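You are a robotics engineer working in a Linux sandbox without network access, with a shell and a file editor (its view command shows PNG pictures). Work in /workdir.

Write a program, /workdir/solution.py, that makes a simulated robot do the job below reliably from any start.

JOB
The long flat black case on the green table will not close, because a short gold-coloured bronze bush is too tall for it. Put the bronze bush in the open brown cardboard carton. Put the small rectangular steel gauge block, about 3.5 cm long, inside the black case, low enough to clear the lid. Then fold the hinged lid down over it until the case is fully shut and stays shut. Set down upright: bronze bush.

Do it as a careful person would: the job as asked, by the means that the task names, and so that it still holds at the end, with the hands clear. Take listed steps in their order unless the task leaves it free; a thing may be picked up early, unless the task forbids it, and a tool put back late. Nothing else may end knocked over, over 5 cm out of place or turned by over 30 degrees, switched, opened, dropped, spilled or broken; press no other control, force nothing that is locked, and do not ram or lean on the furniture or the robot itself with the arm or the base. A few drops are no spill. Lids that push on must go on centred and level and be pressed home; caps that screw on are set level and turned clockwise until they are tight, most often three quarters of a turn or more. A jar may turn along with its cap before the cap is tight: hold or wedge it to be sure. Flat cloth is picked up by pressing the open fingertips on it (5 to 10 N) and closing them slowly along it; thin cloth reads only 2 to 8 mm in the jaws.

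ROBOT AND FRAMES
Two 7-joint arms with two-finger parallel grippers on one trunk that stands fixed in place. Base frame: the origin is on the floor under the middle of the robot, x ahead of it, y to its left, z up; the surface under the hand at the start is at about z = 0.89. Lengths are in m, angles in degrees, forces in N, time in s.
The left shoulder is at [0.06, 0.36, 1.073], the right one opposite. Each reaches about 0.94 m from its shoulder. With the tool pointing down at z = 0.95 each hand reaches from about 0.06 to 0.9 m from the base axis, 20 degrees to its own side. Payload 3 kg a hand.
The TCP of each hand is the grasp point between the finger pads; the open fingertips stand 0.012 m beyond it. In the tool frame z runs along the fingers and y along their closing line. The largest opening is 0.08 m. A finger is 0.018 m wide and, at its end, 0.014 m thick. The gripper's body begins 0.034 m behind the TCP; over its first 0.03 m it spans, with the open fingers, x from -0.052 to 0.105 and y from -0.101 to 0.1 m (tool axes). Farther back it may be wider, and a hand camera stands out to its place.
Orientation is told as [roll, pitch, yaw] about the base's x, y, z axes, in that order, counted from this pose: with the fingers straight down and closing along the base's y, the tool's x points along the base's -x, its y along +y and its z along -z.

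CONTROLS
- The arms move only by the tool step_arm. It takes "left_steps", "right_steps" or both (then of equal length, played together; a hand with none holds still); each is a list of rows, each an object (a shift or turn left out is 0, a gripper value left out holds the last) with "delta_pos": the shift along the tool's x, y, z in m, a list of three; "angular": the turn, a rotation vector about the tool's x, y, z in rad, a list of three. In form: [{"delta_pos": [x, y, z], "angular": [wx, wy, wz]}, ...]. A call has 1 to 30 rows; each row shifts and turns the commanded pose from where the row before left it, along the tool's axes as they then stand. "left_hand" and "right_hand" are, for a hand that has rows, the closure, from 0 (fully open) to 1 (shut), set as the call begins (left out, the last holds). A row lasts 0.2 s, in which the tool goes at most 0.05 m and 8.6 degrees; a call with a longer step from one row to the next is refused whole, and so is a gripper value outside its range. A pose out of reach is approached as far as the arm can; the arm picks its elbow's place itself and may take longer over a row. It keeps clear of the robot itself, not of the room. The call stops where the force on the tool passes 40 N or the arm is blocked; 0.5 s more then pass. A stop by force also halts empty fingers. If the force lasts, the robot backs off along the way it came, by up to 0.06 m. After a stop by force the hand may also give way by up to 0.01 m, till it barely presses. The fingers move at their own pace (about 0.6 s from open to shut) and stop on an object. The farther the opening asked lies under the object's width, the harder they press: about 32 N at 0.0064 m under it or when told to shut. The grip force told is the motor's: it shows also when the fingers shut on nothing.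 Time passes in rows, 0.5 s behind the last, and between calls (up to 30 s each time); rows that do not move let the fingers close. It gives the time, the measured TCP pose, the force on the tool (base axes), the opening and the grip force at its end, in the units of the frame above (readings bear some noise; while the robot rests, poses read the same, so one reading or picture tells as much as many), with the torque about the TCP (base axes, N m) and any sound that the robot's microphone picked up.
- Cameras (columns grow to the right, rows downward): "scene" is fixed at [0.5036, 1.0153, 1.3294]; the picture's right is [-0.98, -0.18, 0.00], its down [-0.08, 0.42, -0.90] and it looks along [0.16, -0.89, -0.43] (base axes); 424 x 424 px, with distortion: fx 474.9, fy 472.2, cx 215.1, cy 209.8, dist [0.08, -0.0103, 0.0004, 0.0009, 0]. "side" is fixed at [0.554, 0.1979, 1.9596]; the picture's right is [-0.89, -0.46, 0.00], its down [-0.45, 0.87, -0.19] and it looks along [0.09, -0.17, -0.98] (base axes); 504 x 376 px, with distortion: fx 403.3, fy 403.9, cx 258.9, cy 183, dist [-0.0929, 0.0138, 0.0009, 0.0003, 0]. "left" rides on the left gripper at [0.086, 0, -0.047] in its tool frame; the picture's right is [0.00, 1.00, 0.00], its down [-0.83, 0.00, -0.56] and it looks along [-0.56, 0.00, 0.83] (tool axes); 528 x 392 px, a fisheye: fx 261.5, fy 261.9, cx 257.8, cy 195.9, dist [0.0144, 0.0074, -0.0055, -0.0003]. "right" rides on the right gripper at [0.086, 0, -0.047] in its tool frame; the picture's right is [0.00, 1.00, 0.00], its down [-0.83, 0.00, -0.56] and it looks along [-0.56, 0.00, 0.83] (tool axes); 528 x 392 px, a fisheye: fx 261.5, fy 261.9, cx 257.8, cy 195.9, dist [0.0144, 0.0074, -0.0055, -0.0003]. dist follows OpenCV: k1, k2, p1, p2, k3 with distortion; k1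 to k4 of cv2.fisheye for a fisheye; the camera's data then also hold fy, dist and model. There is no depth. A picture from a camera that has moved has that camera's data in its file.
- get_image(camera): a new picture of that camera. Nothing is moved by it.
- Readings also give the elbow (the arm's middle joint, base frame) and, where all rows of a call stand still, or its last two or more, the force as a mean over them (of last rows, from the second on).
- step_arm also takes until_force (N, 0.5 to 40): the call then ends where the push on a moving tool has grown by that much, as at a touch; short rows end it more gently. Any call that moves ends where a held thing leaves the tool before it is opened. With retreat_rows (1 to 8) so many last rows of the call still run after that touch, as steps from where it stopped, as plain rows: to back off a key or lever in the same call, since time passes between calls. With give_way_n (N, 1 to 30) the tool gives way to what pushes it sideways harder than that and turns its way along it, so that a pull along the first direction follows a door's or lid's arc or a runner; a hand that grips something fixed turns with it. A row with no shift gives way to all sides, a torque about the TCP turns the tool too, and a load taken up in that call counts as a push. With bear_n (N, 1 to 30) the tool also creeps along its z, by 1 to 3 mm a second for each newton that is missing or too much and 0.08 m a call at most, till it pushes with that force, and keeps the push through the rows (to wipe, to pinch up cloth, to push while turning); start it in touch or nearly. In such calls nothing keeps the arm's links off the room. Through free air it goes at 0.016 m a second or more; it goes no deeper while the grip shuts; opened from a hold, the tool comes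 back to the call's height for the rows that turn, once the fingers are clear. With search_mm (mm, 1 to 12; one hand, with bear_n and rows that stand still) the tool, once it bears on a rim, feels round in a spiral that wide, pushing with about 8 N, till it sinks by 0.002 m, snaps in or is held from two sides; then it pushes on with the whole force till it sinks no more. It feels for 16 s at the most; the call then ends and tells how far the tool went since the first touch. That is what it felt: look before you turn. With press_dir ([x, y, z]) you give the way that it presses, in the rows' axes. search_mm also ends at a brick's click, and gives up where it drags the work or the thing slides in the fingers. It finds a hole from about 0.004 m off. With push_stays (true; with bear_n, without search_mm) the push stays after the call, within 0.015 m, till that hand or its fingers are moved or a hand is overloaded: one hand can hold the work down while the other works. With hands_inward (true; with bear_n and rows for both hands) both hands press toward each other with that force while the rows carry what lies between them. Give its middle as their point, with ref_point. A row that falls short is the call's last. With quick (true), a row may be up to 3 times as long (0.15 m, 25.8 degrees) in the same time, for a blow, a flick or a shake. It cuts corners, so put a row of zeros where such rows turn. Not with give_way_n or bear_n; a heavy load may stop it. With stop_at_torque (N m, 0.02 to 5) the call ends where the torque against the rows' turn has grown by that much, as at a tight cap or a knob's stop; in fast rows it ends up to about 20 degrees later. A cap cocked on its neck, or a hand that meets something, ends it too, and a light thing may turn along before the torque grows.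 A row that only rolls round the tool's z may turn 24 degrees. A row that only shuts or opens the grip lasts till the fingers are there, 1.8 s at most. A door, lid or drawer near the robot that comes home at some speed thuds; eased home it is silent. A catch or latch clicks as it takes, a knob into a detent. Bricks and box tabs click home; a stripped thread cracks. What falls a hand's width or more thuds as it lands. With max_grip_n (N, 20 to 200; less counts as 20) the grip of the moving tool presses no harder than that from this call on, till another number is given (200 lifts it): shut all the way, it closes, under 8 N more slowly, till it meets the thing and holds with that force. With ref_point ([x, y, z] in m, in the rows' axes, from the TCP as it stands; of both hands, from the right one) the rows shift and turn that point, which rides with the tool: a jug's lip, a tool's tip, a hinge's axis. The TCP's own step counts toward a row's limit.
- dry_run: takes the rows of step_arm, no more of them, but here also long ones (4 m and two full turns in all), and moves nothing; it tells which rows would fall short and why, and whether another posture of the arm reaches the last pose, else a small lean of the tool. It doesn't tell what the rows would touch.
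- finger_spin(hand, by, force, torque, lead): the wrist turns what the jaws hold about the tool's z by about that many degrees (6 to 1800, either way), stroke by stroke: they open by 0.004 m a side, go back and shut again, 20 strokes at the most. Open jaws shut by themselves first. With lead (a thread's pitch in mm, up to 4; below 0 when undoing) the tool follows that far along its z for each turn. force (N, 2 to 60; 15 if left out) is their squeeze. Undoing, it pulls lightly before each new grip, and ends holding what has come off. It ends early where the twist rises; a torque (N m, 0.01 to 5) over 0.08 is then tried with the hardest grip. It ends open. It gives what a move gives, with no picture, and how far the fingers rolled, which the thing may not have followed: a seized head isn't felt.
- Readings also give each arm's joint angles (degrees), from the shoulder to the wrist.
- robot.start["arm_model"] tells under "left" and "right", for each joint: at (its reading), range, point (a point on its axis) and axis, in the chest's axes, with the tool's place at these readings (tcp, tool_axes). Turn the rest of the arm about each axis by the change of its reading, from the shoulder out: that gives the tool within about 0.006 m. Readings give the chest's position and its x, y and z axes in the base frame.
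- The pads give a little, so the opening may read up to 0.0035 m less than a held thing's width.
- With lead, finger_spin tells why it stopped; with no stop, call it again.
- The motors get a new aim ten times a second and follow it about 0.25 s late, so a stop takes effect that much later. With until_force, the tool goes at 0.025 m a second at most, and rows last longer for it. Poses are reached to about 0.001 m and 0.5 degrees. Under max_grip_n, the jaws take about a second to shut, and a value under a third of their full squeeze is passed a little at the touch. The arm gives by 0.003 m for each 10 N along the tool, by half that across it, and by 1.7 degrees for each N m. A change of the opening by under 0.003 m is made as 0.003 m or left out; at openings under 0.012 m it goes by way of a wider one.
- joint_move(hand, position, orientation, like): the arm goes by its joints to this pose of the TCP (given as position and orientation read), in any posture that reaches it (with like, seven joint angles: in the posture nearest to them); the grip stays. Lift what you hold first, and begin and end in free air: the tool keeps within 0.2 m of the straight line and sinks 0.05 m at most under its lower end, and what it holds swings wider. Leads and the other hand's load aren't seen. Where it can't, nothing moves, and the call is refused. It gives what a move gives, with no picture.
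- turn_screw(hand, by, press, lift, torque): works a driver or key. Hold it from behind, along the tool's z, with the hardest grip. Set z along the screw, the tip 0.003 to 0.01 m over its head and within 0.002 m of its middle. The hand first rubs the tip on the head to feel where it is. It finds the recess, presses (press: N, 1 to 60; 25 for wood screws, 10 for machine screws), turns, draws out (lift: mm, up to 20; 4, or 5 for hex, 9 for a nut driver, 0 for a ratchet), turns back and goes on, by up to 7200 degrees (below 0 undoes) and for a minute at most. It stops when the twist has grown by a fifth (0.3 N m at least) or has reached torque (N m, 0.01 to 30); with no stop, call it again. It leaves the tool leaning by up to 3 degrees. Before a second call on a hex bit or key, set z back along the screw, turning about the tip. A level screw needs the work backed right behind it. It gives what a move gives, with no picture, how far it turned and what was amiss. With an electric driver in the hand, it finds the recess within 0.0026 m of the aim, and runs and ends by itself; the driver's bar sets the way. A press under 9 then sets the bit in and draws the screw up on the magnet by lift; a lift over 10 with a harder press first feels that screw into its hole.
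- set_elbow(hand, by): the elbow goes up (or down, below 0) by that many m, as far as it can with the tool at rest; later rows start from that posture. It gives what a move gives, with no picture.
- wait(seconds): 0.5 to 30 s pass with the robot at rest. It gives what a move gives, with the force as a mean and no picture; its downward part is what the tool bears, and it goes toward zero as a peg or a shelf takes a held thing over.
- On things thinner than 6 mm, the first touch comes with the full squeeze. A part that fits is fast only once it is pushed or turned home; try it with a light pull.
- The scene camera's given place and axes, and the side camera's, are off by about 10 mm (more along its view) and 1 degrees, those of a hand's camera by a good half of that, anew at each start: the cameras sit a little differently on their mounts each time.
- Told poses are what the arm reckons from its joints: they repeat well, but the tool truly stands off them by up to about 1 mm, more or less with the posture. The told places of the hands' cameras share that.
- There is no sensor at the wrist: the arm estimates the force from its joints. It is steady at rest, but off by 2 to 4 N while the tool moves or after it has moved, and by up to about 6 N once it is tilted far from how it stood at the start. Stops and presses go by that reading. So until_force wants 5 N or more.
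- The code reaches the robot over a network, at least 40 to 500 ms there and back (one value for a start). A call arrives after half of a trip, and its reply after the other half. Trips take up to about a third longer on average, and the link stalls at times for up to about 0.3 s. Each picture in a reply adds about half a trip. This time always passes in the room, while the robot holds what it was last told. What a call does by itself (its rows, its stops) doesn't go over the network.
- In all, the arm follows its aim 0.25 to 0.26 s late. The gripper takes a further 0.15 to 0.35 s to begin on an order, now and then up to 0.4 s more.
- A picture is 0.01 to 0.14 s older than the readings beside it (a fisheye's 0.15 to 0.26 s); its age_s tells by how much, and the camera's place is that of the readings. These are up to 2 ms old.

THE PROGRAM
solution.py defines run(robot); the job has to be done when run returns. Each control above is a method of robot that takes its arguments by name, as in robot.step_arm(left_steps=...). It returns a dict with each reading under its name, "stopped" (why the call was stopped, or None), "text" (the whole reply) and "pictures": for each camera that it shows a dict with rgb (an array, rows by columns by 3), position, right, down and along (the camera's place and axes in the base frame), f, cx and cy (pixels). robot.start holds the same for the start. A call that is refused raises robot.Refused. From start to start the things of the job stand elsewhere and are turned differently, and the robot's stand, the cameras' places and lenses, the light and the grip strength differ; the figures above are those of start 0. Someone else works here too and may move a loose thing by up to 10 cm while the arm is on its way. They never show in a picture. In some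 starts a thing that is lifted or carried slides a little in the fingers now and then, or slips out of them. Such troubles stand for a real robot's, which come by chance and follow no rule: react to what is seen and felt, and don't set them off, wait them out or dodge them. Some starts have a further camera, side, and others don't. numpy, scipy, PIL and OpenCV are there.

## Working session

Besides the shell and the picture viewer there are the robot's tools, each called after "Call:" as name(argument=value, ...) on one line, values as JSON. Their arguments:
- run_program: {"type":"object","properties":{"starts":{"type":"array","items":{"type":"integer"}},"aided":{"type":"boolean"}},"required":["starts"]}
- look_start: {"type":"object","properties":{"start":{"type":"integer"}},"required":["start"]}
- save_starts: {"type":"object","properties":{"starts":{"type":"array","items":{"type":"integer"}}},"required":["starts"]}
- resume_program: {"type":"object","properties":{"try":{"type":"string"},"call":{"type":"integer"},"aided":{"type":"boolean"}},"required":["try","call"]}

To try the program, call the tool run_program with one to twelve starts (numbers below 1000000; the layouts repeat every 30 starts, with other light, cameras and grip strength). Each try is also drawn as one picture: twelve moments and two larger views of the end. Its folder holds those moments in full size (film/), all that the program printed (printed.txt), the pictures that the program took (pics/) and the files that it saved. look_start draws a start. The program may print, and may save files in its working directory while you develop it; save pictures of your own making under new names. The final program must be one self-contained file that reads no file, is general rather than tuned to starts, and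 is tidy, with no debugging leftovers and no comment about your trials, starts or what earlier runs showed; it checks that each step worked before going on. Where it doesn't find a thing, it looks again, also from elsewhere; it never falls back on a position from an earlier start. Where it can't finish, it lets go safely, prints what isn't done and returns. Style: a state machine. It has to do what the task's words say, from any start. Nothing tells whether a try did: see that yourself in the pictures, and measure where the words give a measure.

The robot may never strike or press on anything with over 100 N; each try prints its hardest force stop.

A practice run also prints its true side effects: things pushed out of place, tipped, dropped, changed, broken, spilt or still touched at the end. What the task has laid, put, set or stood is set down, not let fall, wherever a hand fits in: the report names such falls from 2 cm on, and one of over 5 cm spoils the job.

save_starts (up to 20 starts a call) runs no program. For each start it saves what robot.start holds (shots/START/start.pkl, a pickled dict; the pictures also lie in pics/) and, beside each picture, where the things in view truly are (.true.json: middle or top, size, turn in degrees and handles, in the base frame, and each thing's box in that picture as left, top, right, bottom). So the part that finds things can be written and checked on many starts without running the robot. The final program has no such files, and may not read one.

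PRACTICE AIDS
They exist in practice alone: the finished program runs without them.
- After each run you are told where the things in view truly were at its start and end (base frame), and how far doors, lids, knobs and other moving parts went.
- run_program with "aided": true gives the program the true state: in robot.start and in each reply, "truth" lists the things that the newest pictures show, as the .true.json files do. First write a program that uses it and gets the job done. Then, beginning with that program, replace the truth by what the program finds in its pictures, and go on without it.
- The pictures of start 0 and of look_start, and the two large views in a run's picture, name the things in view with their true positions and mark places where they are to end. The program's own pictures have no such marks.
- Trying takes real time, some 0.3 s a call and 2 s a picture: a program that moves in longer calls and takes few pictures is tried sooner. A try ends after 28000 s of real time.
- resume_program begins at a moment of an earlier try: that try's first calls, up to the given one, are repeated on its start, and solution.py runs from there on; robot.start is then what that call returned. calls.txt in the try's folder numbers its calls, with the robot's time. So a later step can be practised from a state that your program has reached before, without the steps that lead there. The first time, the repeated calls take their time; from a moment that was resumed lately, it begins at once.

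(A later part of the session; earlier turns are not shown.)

View /workdir/runs/047_start1171/film.png

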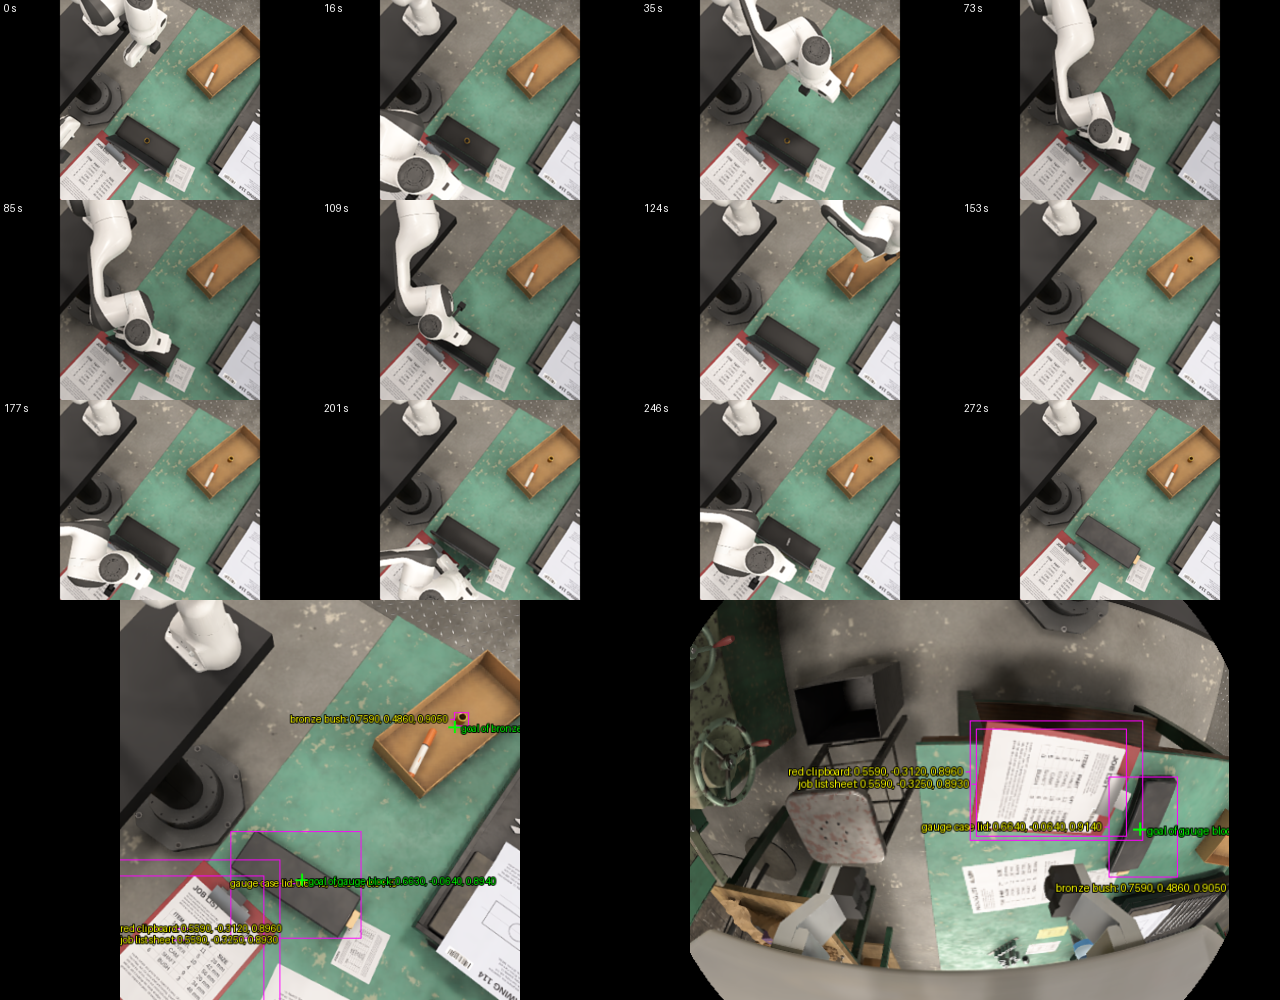

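View /workdir/runs/047_start1174/film.png

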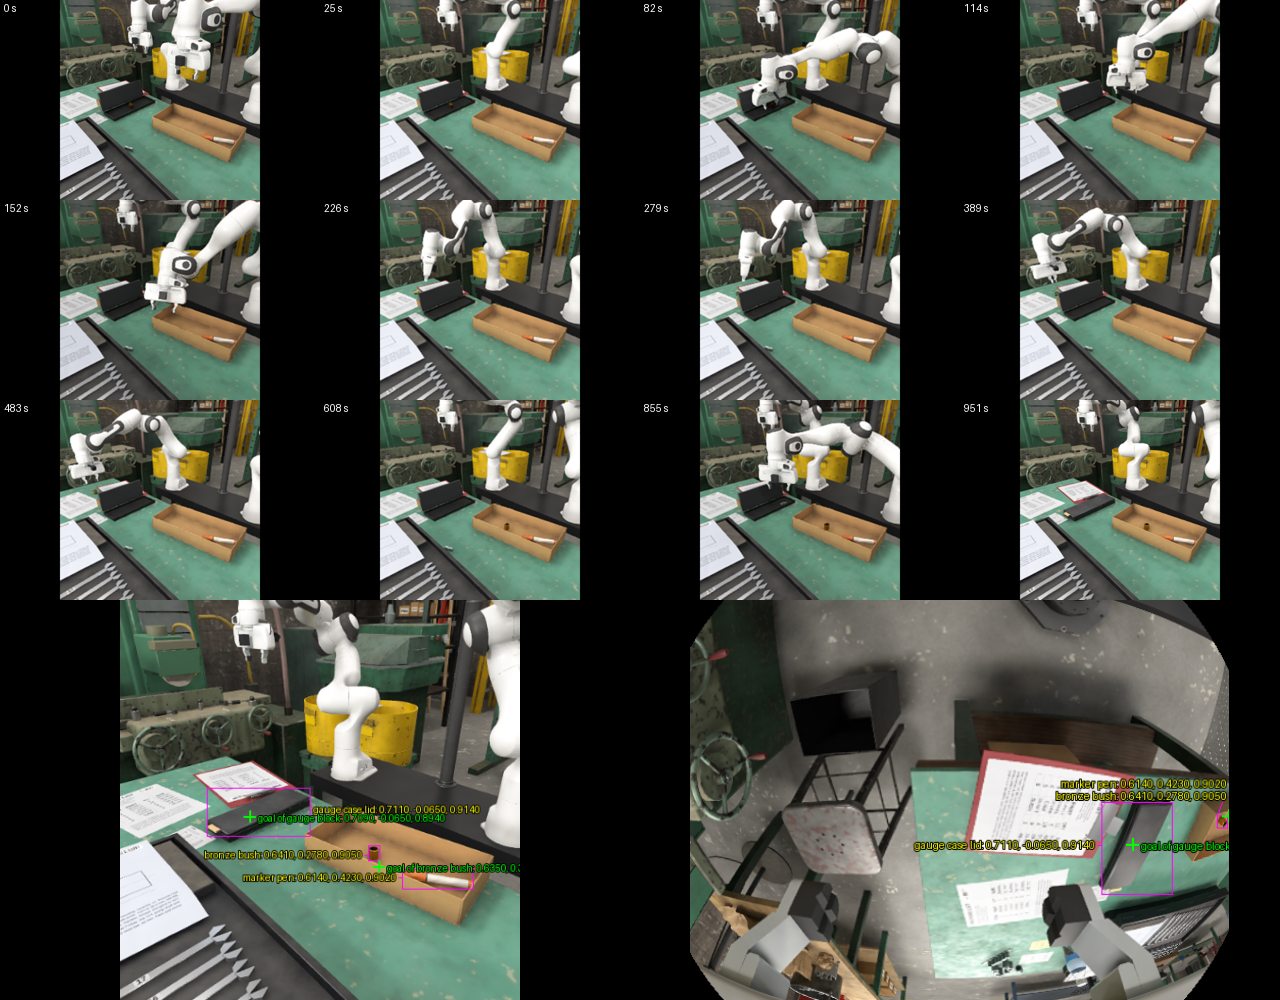

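```bash
cd /workdir && python3 -c "
from PIL import Image
a=Image.open('runs/047_start1171/film/10_246s.png').convert('RGB')
b=Image.open('runs/047_start1171/pics/102_right.png').convert('RGB')
c=Image.open('runs/047_start1171/pics/113_right.png').convert('RGB')
W=a.width+b.width+c.width;H=max(a.height,b.height)
o=Image.new('RGB',(W,H));o.paste(a,(0,0));o.paste(b,(a.width,0));o.paste(c,(a.width+b.width,0));o.save('/tmp/check1171.png');print(o.size)
"; cmp solution.py runs/047_start1171/solution.py && cmp solution.py runs/046_start1160/solution.py && echo same; for d in runs/046_* runs/047_*; do echo "$d: $(grep -c slipped $d/printed.txt) slips, $(grep -c 'have not got' $d/printed.txt) empty, $(grep -c 'no longer' $d/printed.txt) moved"; done
```

```text
(1696, 400)
same
runs/046_start1160: 0 slips, 0 empty, 0 moved
runs/046_start1161: 0 slips, 0 empty, 0 moved
runs/046_start1162: 0 slips, 0 empty, 0 moved
runs/046_start1163: 0 slips, 0 empty, 0 moved
runs/046_start1164: 0 slips, 0 empty, 0 moved
runs/046_start1165: 0 slips, 0 empty, 0 moved
runs/046_start1166: 3 slips, 0 empty, 1 moved
runs/046_start1167: 1 slips, 0 empty, 0 moved
runs/046_start1168: 2 slips, 0 empty, 0 moved
runs/046_start1169: 0 slips, 0 empty, 0 moved
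runs/047_start1170: 0 slips, 1 empty, 0 moved
runs/047_start1171: 0 slips, 1 empty, 0 moved
runs/047_start1172: 0 slips, 0 empty, 0 moved
runs/047_start1173: 1 slips, 0 empty, 1 moved
runs/047_start1174: 4 slips, 0 empty, 1 moved
runs/047_start1175: 0 slips, 0 empty, 0 moved
runs/047_start1176: 1 slips, 0 empty, 0 moved
runs/047_start1177: 0 slips, 0 empty, 0 moved
runs/047_start1178: 0 slips, 1 empty, 0 moved
runs/047_start1179: 0 slips, 0 empty, 0 moved
```

View /tmp/check1171.png

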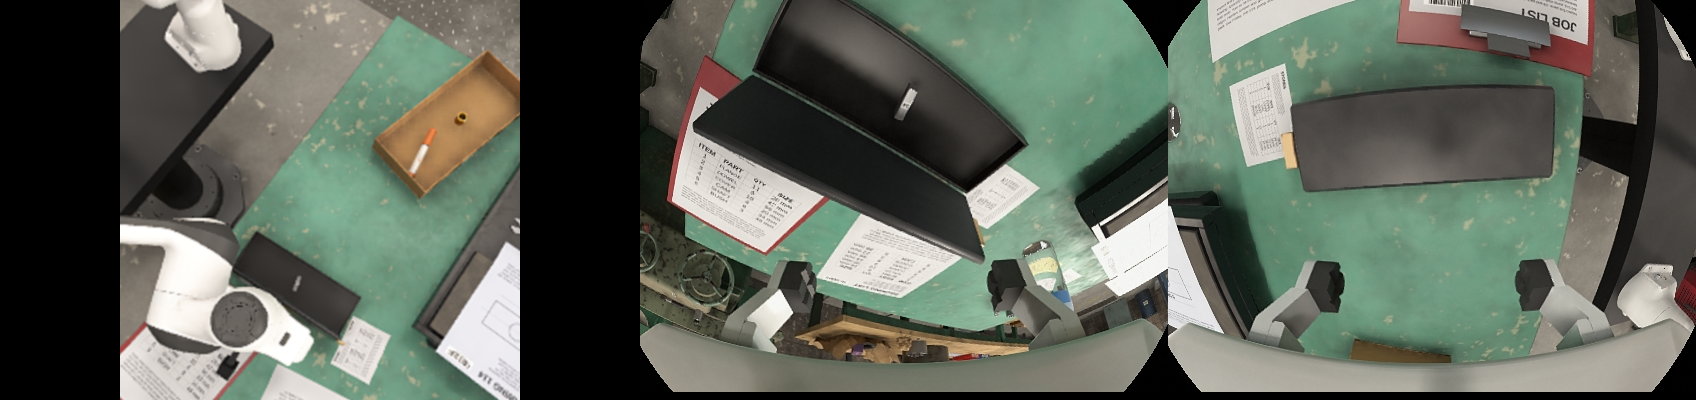

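Call:
run_program(starts=[1180,1181,1182,1183,1184,1185,1186,1187,1188,1189])

```text
start 1180: the program ran to its end; ended at 240 s after 79 calls; force stops 0; side effects: none; picture: runs/048_start1180/film.png
truly, at the start (base frame, m): bronze bush middle [0.659, -0.065, 0.906], turned 90.0 degrees; parts carton top [0.638, 0.397, 0.893], turned -105.0 degrees; gauge block middle [0.835, 0.081, 0.897], turned -98.0 degrees; gauge case top [0.659, -0.065, 0.894], turned 93.0 degrees; gauge case lid middle [0.664, -0.134, 0.955], turned to 105.0 degrees (shut 0.0, open 105.0); open parts carton middle [0.638, 0.397, 0.92], turned -105.0 degrees; red clipboard clip middle [0.573, -0.182, 0.901], turned to -0.0 degrees (shut 0.0, open 28.0); red clipboard middle [0.559, -0.313, 0.896], turned 84.0 degrees; black gauge case middle [0.659, -0.065, 0.899], turned 93.0 degrees; job list sheet middle [0.559, -0.325, 0.893], its own corners [[0.441, -0.45, 0.893], [0.65, -0.47, 0.893], [0.677, -0.201, 0.893], [0.468, -0.181, 0.893]], 100% lying open; marker pen middle [0.659, 0.495, 0.902], turned -82.0 degrees; stores slip middle [0.859, -0.098, 0.89], its own corners [[0.912, -0.146, 0.89], [0.896, -0.037, 0.89], [0.807, -0.05, 0.89], [0.823, -0.159, 0.89]], 100% lying open; packing list sheet middle [0.86, -0.342, 0.89], its own corners [[0.943, -0.185, 0.89], [0.73, -0.223, 0.891], [0.778, -0.498, 0.89], [0.991, -0.46, 0.89]], 100% lying open; lid middle [1.051, -0.121, 1.09], turned 90.0 degrees
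truly, at the end (base frame, m): bronze bush middle [0.626, 0.353, 0.905], turned 154.0 degrees; parts carton top [0.638, 0.397, 0.893], turned -105.0 degrees; gauge block middle [0.655, -0.065, 0.901], turned -178.0 degrees; gauge case top [0.66, -0.066, 0.894], turned 93.0 degrees; gauge case lid middle [0.661, -0.065, 0.914], turned to -0.0 degrees (shut 0.0, open 105.0); job list sheet middle [0.559, -0.325, 0.893], its own corners [[0.441, -0.45, 0.893], [0.65, -0.47, 0.893], [0.677, -0.201, 0.893], [0.468, -0.181, 0.893]], 100% lying open; open parts carton middle [0.638, 0.397, 0.92], turned -105.0 degrees; marker pen middle [0.66, 0.495, 0.902], turned -82.0 degrees; red clipboard middle [0.559, -0.313, 0.896], turned 84.0 degrees
truly, parts that move: gauge case lid turns from 0 (shut) to 105 (open) degrees: 105 at the start, -0 to 105 on the way, -0 at the end; red clipboard clip turns from 0 (shut) to 28 (open) degrees: -0 at the start, -0 to -0 on the way, -0 at the end
grasp: the bronze bush is no longer where it was
The job is done.

start 1181: the program ran to its end; ended at 211 s after 68 calls; force stops 0; side effects: none; picture: runs/048_start1181/film.png
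truly, at the start (base frame, m): bronze bush middle [0.42, -0.512, 0.906], turned 45.0 degrees; parts carton top [0.745, -0.139, 0.893], turned 1.0 degrees; gauge block middle [0.632, -0.492, 0.897], turned -151.0 degrees; gauge case top [0.42, -0.512, 0.894], turned 48.0 degrees; gauge case lid middle [0.375, -0.564, 0.955], turned to 105.0 degrees (shut 0.0, open 105.0); red clipboard clip middle [0.276, -0.534, 0.901], turned to -0.0 degrees (shut 0.0, open 28.0); black gauge case middle [0.42, -0.512, 0.899], turned 48.0 degrees; red clipboard middle [0.174, -0.616, 0.896], turned 39.0 degrees; job list sheet middle [0.165, -0.625, 0.893], its own corners [[-0.006, -0.63, 0.893], [0.127, -0.792, 0.893], [0.336, -0.621, 0.893], [0.203, -0.458, 0.893]], 100% lying open; stores slip middle [0.538, -0.677, 0.89], its own corners [[0.541, -0.748, 0.89], [0.607, -0.66, 0.89], [0.536, -0.606, 0.89], [0.469, -0.694, 0.89]], 100% lying open; marker pen middle [0.646, -0.146, 0.902], turned 24.0 degrees; packing list sheet middle [0.367, -0.85, 0.89], its own corners [[0.535, -0.798, 0.89], [0.358, -0.674, 0.891], [0.198, -0.902, 0.89], [0.375, -1.026, 0.89]], 100% lying open
truly, at the end (base frame, m): bronze bush middle [0.791, -0.138, 0.905], turned -145.0 degrees; parts carton top [0.745, -0.139, 0.893], turned 1.0 degrees; gauge block middle [0.425, -0.508, 0.901], turned -18.0 degrees; gauge case top [0.42, -0.512, 0.894], turned 48.0 degrees; gauge case lid middle [0.421, -0.513, 0.914], turned to -0.0 degrees (shut 0.0, open 105.0); black gauge case middle [0.42, -0.512, 0.899], turned 48.0 degrees; red clipboard clip middle [0.276, -0.534, 0.901], turned to -0.0 degrees (shut 0.0, open 28.0); stores slip middle [0.538, -0.677, 0.89], its own corners [[0.541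, -0.748, 0.89], [0.607, -0.66, 0.89], [0.536, -0.606, 0.89], [0.469, -0.694, 0.89]], 100% lying open; red clipboard middle [0.174, -0.616, 0.896], turned 39.0 degrees; job list sheet middle [0.165, -0.625, 0.893], its own corners [[-0.006, -0.63, 0.893], [0.127, -0.792, 0.893], [0.336, -0.621, 0.893], [0.203, -0.458, 0.893]], 100% lying open; lid middle [0.658, -0.828, 1.09], turned 45.0 degrees
truly, parts that move: gauge case lid turns from 0 (shut) to 105 (open) degrees: 105 at the start, -0 to 105 on the way, -0 at the end; red clipboard clip turns from 0 (shut) to 28 (open) degrees: -0 at the start, -0 to -0 on the way, -0 at the end
The job is done.

start 1182: the program ran to its end; ended at 271 s after 81 calls; force stops 0; side effects: none; picture: runs/048_start1182/film.png
truly, at the start (base frame, m): bronze bush middle [0.659, -0.015, 0.906], turned 90.0 degrees; parts carton top [0.573, 0.271, 0.893], turned 68.0 degrees; gauge block middle [0.924, 0.032, 0.897], turned -160.0 degrees; gauge case top [0.659, -0.015, 0.894], turned 93.0 degrees; gauge case lid middle [0.664, -0.084, 0.955], turned to 105.0 degrees (shut 0.0, open 105.0); job list sheet middle [0.559, -0.275, 0.893], its own corners [[0.441, -0.4, 0.893], [0.65, -0.42, 0.893], [0.677, -0.151, 0.893], [0.468, -0.131, 0.893]], 100% lying open; red clipboard middle [0.559, -0.263, 0.896], turned 84.0 degrees; red clipboard clip middle [0.573, -0.132, 0.901], turned to -0.0 degrees (shut 0.0, open 28.0); open parts carton middle [0.573, 0.271, 0.92], turned 68.0 degrees; marker pen middle [0.541, 0.176, 0.902], turned 91.0 degrees; black gauge case middle [0.659, -0.015, 0.899], turned 93.0 degrees; packing list sheet middle [0.86, -0.292, 0.89], its own corners [[0.943, -0.135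, 0.89], [0.73, -0.173, 0.891], [0.778, -0.448, 0.89], [0.991, -0.41, 0.89]], 100% lying open; stores slip middle [0.859, -0.048, 0.89], its own corners [[0.912, -0.096, 0.89], [0.896, 0.013, 0.89], [0.807, 0.0, 0.89], [0.823, -0.109, 0.89]], 100% lying open
truly, at the end (base frame, m): bronze bush middle [0.563, 0.297, 0.905], turned 163.0 degrees; parts carton top [0.573, 0.271, 0.893], turned 68.0 degrees; gauge block middle [0.569, -0.014, 0.901], turned -177.0 degrees; gauge case top [0.658, -0.017, 0.894], turned 93.0 degrees; gauge case lid middle [0.659, -0.017, 0.914], turned to -0.0 degrees (shut 0.0, open 105.0)
truly, parts that move: gauge case lid turns from 0 (shut) to 105 (open) degrees: 105 at the start, -0 to 105 on the way, -0 at the end; red clipboard clip turns from 0 (shut) to 28 (open) degrees: -0 at the start, -0 to -0 on the way, -0 at the end
The job is done.

start 1183: the program ran to its end; ended at 226 s after 68 calls; force stops 0; side effects: none; picture: runs/048_start1183/film.png
truly, at the start (base frame, m): bronze bush middle [0.659, -0.065, 0.906], turned 90.0 degrees; parts carton top [0.658, 0.183, 0.893], turned -1.0 degrees; gauge block middle [0.794, 0.037, 0.897], turned -55.0 degrees; gauge case top [0.659, -0.065, 0.894], turned 93.0 degrees; gauge case lid middle [0.664, -0.134, 0.955], turned to 105.0 degrees (shut 0.0, open 105.0); marker pen middle [0.558, 0.179, 0.902], turned 22.0 degrees; open parts carton middle [0.658, 0.183, 0.92], turned -1.0 degrees; red clipboard middle [0.559, -0.313, 0.896], turned 84.0 degrees; red clipboard clip middle [0.573, -0.182, 0.901], turned to -0.0 degrees (shut 0.0, open 28.0); job list sheet middle [0.559, -0.325, 0.893], its own corners [[0.441, -0.45, 0.893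], [0.65, -0.47, 0.893], [0.677, -0.201, 0.893], [0.468, -0.181, 0.893]], 100% lying open; black gauge case middle [0.659, -0.065, 0.899], turned 93.0 degrees
truly, at the end (base frame, m): bronze bush middle [0.706, 0.182, 0.905], turned -144.0 degrees; parts carton top [0.658, 0.183, 0.893], turned -1.0 degrees; gauge block middle [0.654, -0.066, 0.901], turned -153.0 degrees; gauge case top [0.659, -0.066, 0.894], turned 93.0 degrees; gauge case lid middle [0.661, -0.066, 0.914], turned to -0.0 degrees (shut 0.0, open 105.0); job list sheet middle [0.559, -0.325, 0.893], its own corners [[0.441, -0.45, 0.893], [0.65, -0.47, 0.893], [0.677, -0.201, 0.893], [0.468, -0.181, 0.893]], 100% lying open; red clipboard middle [0.559, -0.313, 0.896], turned 84.0 degrees
truly, parts that move: gauge case lid turns from 0 (shut) to 105 (open) degrees: 105 at the start, -0 to 105 on the way, -0 at the end; red clipboard clip turns from 0 (shut) to 28 (open) degrees: -0 at the start, -0 to -0 on the way, -0 at the end
The job is done.

start 1184: the program ran to its end; ended at 377 s after 125 calls; force stops 0; side effects: none; picture: runs/048_start1184/film.png
truly, at the start (base frame, m): bronze bush middle [0.659, -0.065, 0.906], turned 90.0 degrees; parts carton top [0.565, 0.281, 0.893], turned -74.0 degrees; gauge block middle [0.714, 0.044, 0.897], turned -129.0 degrees; gauge case top [0.659, -0.065, 0.894], turned 93.0 degrees; gauge case lid middle [0.664, -0.134, 0.955], turned to 105.0 degrees (shut 0.0, open 105.0); open parts carton middle [0.565, 0.281, 0.92], turned -74.0 degrees; marker pen middle [0.533, 0.376, 0.902], turned -51.0 degrees; red clipboard middle [0.559, -0.313, 0.896], turned 84.0 degrees; job list sheet middle [0.559, -0.325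, 0.893], its own corners [[0.441, -0.45, 0.893], [0.65, -0.47, 0.893], [0.677, -0.201, 0.893], [0.468, -0.181, 0.893]], 100% lying open; red clipboard clip middle [0.573, -0.182, 0.901], turned to -0.0 degrees (shut 0.0, open 28.0); black gauge case middle [0.659, -0.065, 0.899], turned 93.0 degrees
truly, at the end (base frame, m): bronze bush middle [0.589, 0.241, 0.905], turned -47.0 degrees; parts carton top [0.565, 0.281, 0.893], turned -74.0 degrees; gauge block middle [0.657, -0.064, 0.898], turned -109.0 degrees; gauge case top [0.659, -0.064, 0.894], turned 93.0 degrees; gauge case lid middle [0.66, -0.064, 0.914], turned to -0.0 degrees (shut 0.0, open 105.0); marker pen middle [0.533, 0.376, 0.902], turned -51.0 degrees; job list sheet middle [0.559, -0.325, 0.893], its own corners [[0.441, -0.45, 0.893], [0.65, -0.47, 0.893], [0.677, -0.201, 0.893], [0.468, -0.181, 0.893]], 100% lying open; red clipboard middle [0.559, -0.313, 0.896], turned 84.0 degrees
truly, parts that move: gauge case lid turns from 0 (shut) to 105 (open) degrees: 105 at the start, -0 to 105 on the way, -0 at the end; red clipboard clip turns from 0 (shut) to 28 (open) degrees: -0 at the start, -0 to -0 on the way, -0 at the end
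grasp: the part has slipped out of the fingers
carry: the part has slipped out of the fingers
carry: the part has slipped out of the fingers
The job is done.

start 1185: the program ran to its end; ended at 211 s after 67 calls; force stops 0; side effects: none; picture: runs/048_start1185/film.png
truly, at the start (base frame, m): bronze bush middle [0.659, -0.065, 0.906], turned 90.0 degrees; parts carton top [0.652, 0.455, 0.893], turned -42.0 degrees; gauge block middle [0.868, 0.131, 0.897], turned 159.0 degrees; gauge case top [0.659, -0.065, 0.894], turned 93.0 degrees; gauge case lid middle [0.664, -0.134, 0.955], turned to 105.0 degrees (shut 0.0, open 105.0); red clipboard middle [0.559, -0.313, 0.896], turned 84.0 degrees; job list sheet middle [0.559, -0.325, 0.893], its own corners [[0.441, -0.45, 0.893], [0.65, -0.47, 0.893], [0.677, -0.201, 0.893], [0.468, -0.181, 0.893]], 100% lying open; red clipboard clip middle [0.573, -0.182, 0.901], turned to -0.0 degrees (shut 0.0, open 28.0); open parts carton middle [0.652, 0.455, 0.92], turned -42.0 degrees; black gauge case middle [0.659, -0.065, 0.899], turned 93.0 degrees; marker pen middle [0.574, 0.518, 0.902], turned -19.0 degrees; packing list sheet middle [0.86, -0.342, 0.89], its own corners [[0.943, -0.185, 0.89], [0.73, -0.223, 0.891], [0.778, -0.498, 0.89], [0.991, -0.46, 0.89]], 100% lying open
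truly, at the end (base frame, m): bronze bush middle [0.705, 0.406, 0.905], turned 81.0 degrees; parts carton top [0.652, 0.455, 0.893], turned -42.0 degrees; gauge block middle [0.655, -0.071, 0.901], turned 93.0 degrees; gauge case top [0.659, -0.066, 0.894], turned 93.0 degrees; gauge case lid middle [0.66, -0.066, 0.914], turned to -0.0 degrees (shut 0.0, open 105.0); marker pen middle [0.574, 0.518, 0.902], turned -19.0 degrees; job list sheet middle [0.559, -0.325, 0.893], its own corners [[0.441, -0.45, 0.893], [0.65, -0.47, 0.893], [0.677, -0.201, 0.893], [0.468, -0.181, 0.893]], 100% lying open; open parts carton middle [0.652, 0.455, 0.92], turned -42.0 degrees; red clipboard middle [0.559, -0.313, 0.896], turned 84.0 degrees
truly, parts that move: gauge case lid turns from 0 (shut) to 105 (open) degrees: 105 at the start, -0 to 105 on the way, -0 at the end; red clipboard clip turns from 0 (shut) to 28 (open) degrees: -0 at the start, -0 to -0 on the way, -0 at the end
The job is done.

start 1186: the program ran to its end; ended at 227 s after 69 calls; force stops 0; side effects: none; picture: runs/048_start1186/film.png
truly, at the start (base frame, m): bronze bush middle [0.709, -0.065, 0.906], turned 90.0 degrees; parts carton top [0.719, 0.4, 0.893], turned -80.0 degrees; gauge block middle [0.898, -0.171, 0.897], turned 115.0 degrees; gauge case top [0.709, -0.065, 0.894], turned 93.0 degrees; gauge case lid middle [0.714, -0.134, 0.955], turned to 105.0 degrees (shut 0.0, open 105.0); red clipboard middle [0.609, -0.312, 0.896], turned 84.0 degrees; red clipboard clip middle [0.623, -0.182, 0.901], turned to -0.0 degrees (shut 0.0, open 28.0); job list sheet middle [0.609, -0.325, 0.893], its own corners [[0.491, -0.449, 0.893], [0.7, -0.47, 0.893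], [0.727, -0.201, 0.893], [0.518, -0.181, 0.893]], 100% lying open; open parts carton middle [0.719, 0.4, 0.92], turned -80.0 degrees; black gauge case middle [0.709, -0.065, 0.899], turned 93.0 degrees; marker pen middle [0.697, 0.498, 0.902], turned -57.0 degrees
truly, at the end (base frame, m): bronze bush middle [0.724, 0.353, 0.905], turned 134.0 degrees; parts carton top [0.719, 0.4, 0.893], turned -80.0 degrees; gauge block middle [0.635, -0.079, 0.901], turned 3.0 degrees; gauge case top [0.709, -0.065, 0.894], turned 93.0 degrees; gauge case lid middle [0.711, -0.065, 0.914], turned to -0.0 degrees (shut 0.0, open 105.0)
truly, parts that move: gauge case lid turns from 0 (shut) to 105 (open) degrees: 105 at the start, -0 to 105 on the way, -0 at the end; red clipboard clip turns from 0 (shut) to 28 (open) degrees: -0 at the start, -0 to -0 on the way, -0 at the end
The job is done.

start 1187: the program ran to its end; ended at 235 s after 68 calls; force stops 0; side effects: none; picture: runs/048_start1187/film.png
truly, at the start (base frame, m): bronze bush middle [0.659, -0.065, 0.906], turned 90.0 degrees; parts carton top [0.646, 0.429, 0.893], turned -73.0 degrees; gauge block middle [0.719, 0.208, 0.897], turned -95.0 degrees; gauge case top [0.659, -0.065, 0.894], turned 93.0 degrees; gauge case lid middle [0.664, -0.134, 0.955], turned to 105.0 degrees (shut 0.0, open 105.0); red clipboard clip middle [0.573, -0.182, 0.901], turned to -0.0 degrees (shut 0.0, open 28.0); red clipboard middle [0.559, -0.312, 0.896], turned 84.0 degrees; job list sheet middle [0.559, -0.325, 0.893], its own corners [[0.441, -0.449, 0.893], [0.65, -0.47, 0.893], [0.677, -0.201, 0.893], [0.468, -0.181, 0.893]], 100% lying open; open parts carton middle [0.646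, 0.429, 0.92], turned -73.0 degrees; black gauge case middle [0.659, -0.065, 0.899], turned 93.0 degrees; marker pen middle [0.612, 0.523, 0.902], turned -50.0 degrees; packing list sheet middle [0.861, -0.341, 0.89], its own corners [[0.943, -0.185, 0.89], [0.73, -0.223, 0.891], [0.778, -0.497, 0.89], [0.991, -0.46, 0.89]], 100% lying open
truly, at the end (base frame, m): bronze bush middle [0.659, 0.384, 0.905], turned 25.0 degrees; parts carton top [0.646, 0.429, 0.893], turned -73.0 degrees; gauge block middle [0.654, -0.068, 0.901], turned 93.0 degrees; gauge case top [0.659, -0.065, 0.894], turned 93.0 degrees; gauge case lid middle [0.661, -0.065, 0.914], turned to -0.0 degrees (shut 0.0, open 105.0); marker pen middle [0.612, 0.523, 0.902], turned -50.0 degrees; open parts carton middle [0.646, 0.429, 0.92], turned -73.0 degrees; job list sheet middle [0.559, -0.325, 0.893], its own corners [[0.441, -0.449, 0.893], [0.65, -0.47, 0.893], [0.677, -0.201, 0.893], [0.468, -0.181, 0.893]], 100% lying open; red clipboard middle [0.559, -0.312, 0.896], turned 84.0 degrees
truly, parts that move: gauge case lid turns from 0 (shut) to 105 (open) degrees: 105 at the start, -0 to 105 on the way, -0 at the end; red clipboard clip turns from 0 (shut) to 28 (open) degrees: -0 at the start, -0 to -0 on the way, -0 at the end
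The job is done.

start 1188: the program ran to its end; ended at 369 s after 111 calls; force stops 0; side effects: none; picture: runs/048_start1188/film.png
truly, at the start (base frame, m): bronze bush middle [0.659, -0.065, 0.906], turned 90.0 degrees; parts carton top [0.691, 0.157, 0.893], turned -176.0 degrees; gauge block middle [0.899, 0.025, 0.897], turned -140.0 degrees; gauge case top [0.659, -0.065, 0.894], turned 93.0 degrees; gauge case lid middle [0.664, -0.134, 0.955], turned to 105.0 degrees (shut 0.0, open 105.0); job list sheet middle [0.559, -0.325, 0.893], its own corners [[0.441, -0.449, 0.893], [0.65, -0.47, 0.893], [0.677, -0.201, 0.893], [0.468, -0.181, 0.893]], 100% lying open; red clipboard middle [0.559, -0.312, 0.896], turned 84.0 degrees; red clipboard clip middle [0.573, -0.182, 0.901], turned to -0.0 degrees (shut 0.0, open 28.0); open parts carton middle [0.691, 0.157, 0.92], turned -176.0 degrees; marker pen middle [0.79, 0.169, 0.902], turned -153.0 degrees; packing list sheet middle [0.861, -0.341, 0.89], its own corners [[0.943, -0.185, 0.89], [0.73, -0.223, 0.891], [0.778, -0.497, 0.89], [0.991, -0.46, 0.89]], 100% lying open; black gauge case middle [0.659, -0.065, 0.899], turned 93.0 degrees; stores slip middle [0.859, -0.098, 0.89], its own corners [[0.912, -0.146, 0.89], [0.896, -0.037, 0.89], [0.807, -0.049, 0.89], [0.823, -0.158, 0.89]], 100% lying open
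truly, at the end (base frame, m): bronze bush middle [0.685, 0.176, 0.905], turned 113.0 degrees; parts carton top [0.709, 0.157, 0.893], turned -176.0 degrees; gauge block middle [0.719, -0.046, 0.901], turned 175.0 degrees; gauge case top [0.659, -0.065, 0.894], turned 93.0 degrees; gauge case lid middle [0.661, -0.065, 0.914], turned to -0.0 degrees (shut 0.0, open 105.0); job list sheet middle [0.559, -0.325, 0.893], its own corners [[0.441, -0.449, 0.893], [0.65, -0.47, 0.893], [0.677, -0.201, 0.893], [0.468, -0.181, 0.893]], 100% lying open; red clipboard middle [0.559, -0.312, 0.896], turned 84.0 degrees
truly, parts that move: gauge case lid turns from 0 (shut) to 105 (open) degrees: 105 at the start, -0 to 105 on the way, -0 at the end; red clipboard clip turns from 0 (shut) to 28 (open) degrees: -0 at the start, -0 to -0 on the way, -0 at the end
The job is done.

start 1189: the program ran to its end; ended at 225 s after 68 calls; force stops 0; side effects: none; picture: runs/048_start1189/film.png
truly, at the start (base frame, m): bronze bush middle [0.659, -0.015, 0.906], turned 90.0 degrees; parts carton top [0.6, 0.298, 0.893], turned 77.0 degrees; gauge block middle [0.807, 0.216, 0.897], turned -4.0 degrees; gauge case top [0.659, -0.015, 0.894], turned 93.0 degrees; gauge case lid middle [0.664, -0.084, 0.955], turned to 105.0 degrees (shut 0.0, open 105.0); marker pen middle [0.583, 0.199, 0.902], turned 100.0 degrees; open parts carton middle [0.6, 0.298, 0.92], turned 77.0 degrees; red clipboard clip middle [0.573, -0.132, 0.901], turned to -0.0 degrees (shut 0.0, open 28.0); red clipboard middle [0.559, -0.263, 0.896], turned 84.0 degrees; job list sheet middle [0.559, -0.275, 0.893], its own corners [[0.441, -0.4, 0.893], [0.65, -0.42, 0.893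], [0.677, -0.151, 0.893], [0.468, -0.131, 0.893]], 100% lying open; black gauge case middle [0.659, -0.015, 0.899], turned 93.0 degrees
truly, at the end (base frame, m): bronze bush middle [0.589, 0.345, 0.905], turned -175.0 degrees; parts carton top [0.6, 0.298, 0.893], turned 77.0 degrees; gauge block middle [0.655, -0.017, 0.901], turned 159.0 degrees; gauge case top [0.659, -0.016, 0.894], turned 93.0 degrees; gauge case lid middle [0.661, -0.016, 0.914], turned to -0.0 degrees (shut 0.0, open 105.0)
truly, parts that move: gauge case lid turns from 0 (shut) to 105 (open) degrees: 105 at the start, -0 to 105 on the way, -0 at the end; red clipboard clip turns from 0 (shut) to 28 (open) degrees: -0 at the start, -0 to -0 on the way, -0 at the end
The job is done.
```

```bash
cd /workdir && for d in runs/046_* runs/047_* runs/048_*; do cmp -s solution.py $d/solution.py || echo "differs: $d"; done; python3 -m py_compile solution.py && echo compiles; grep -n -E "^(import|from) " solution.py; grep -c -i -E "devlog|debug|truth|pickle" solution.py; for k in "slipped" "have not got" "no longer" "fell short"; do echo "$k: $(cat runs/04[678]_*/printed.txt | grep -c "$k") times in $(grep -l "$k" runs/04[678]_*/printed.txt | wc -l) tries"; done
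```

```text
compiles
8:import itertools
9:from collections import Counter
10:from contextlib import suppress
11:from dataclasses import dataclass, replace
12:from enum import Enum
13:from functools import cached_property, lru_cache
15:import cv2
16:import numpy as np
17:from scipy.ndimage import distance_transform_edt
18:from scipy.optimize import least_squares
19:from scipy.spatial.transform import Rotation
0
slipped: 15 times in 7 tries
have not got: 3 times in 3 tries
no longer: 4 times in 4 tries
fell short: 1 times in 1 tries
```

View /workdir/runs/048_start1188/film.png

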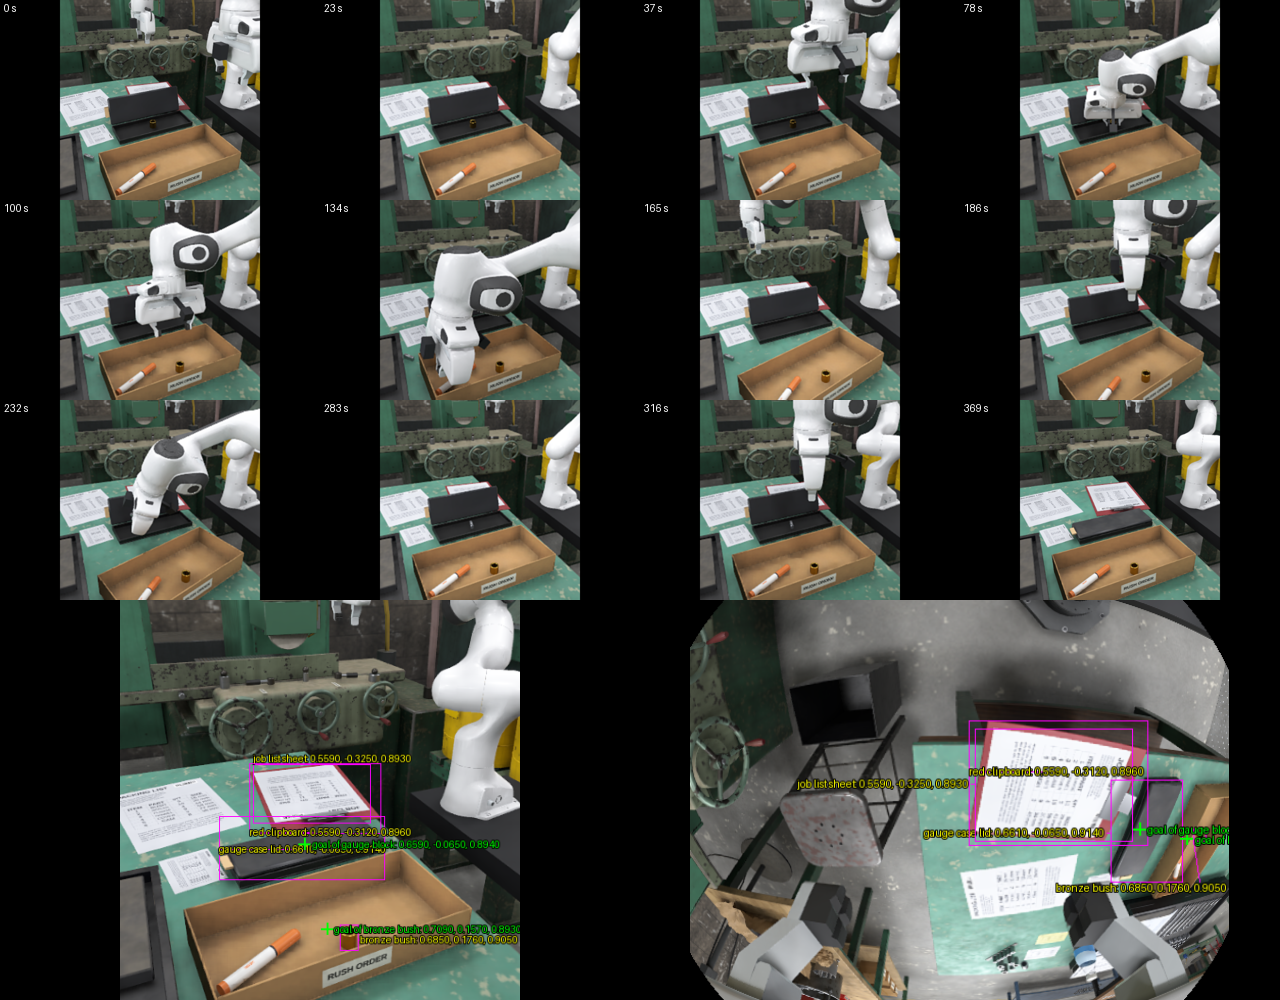

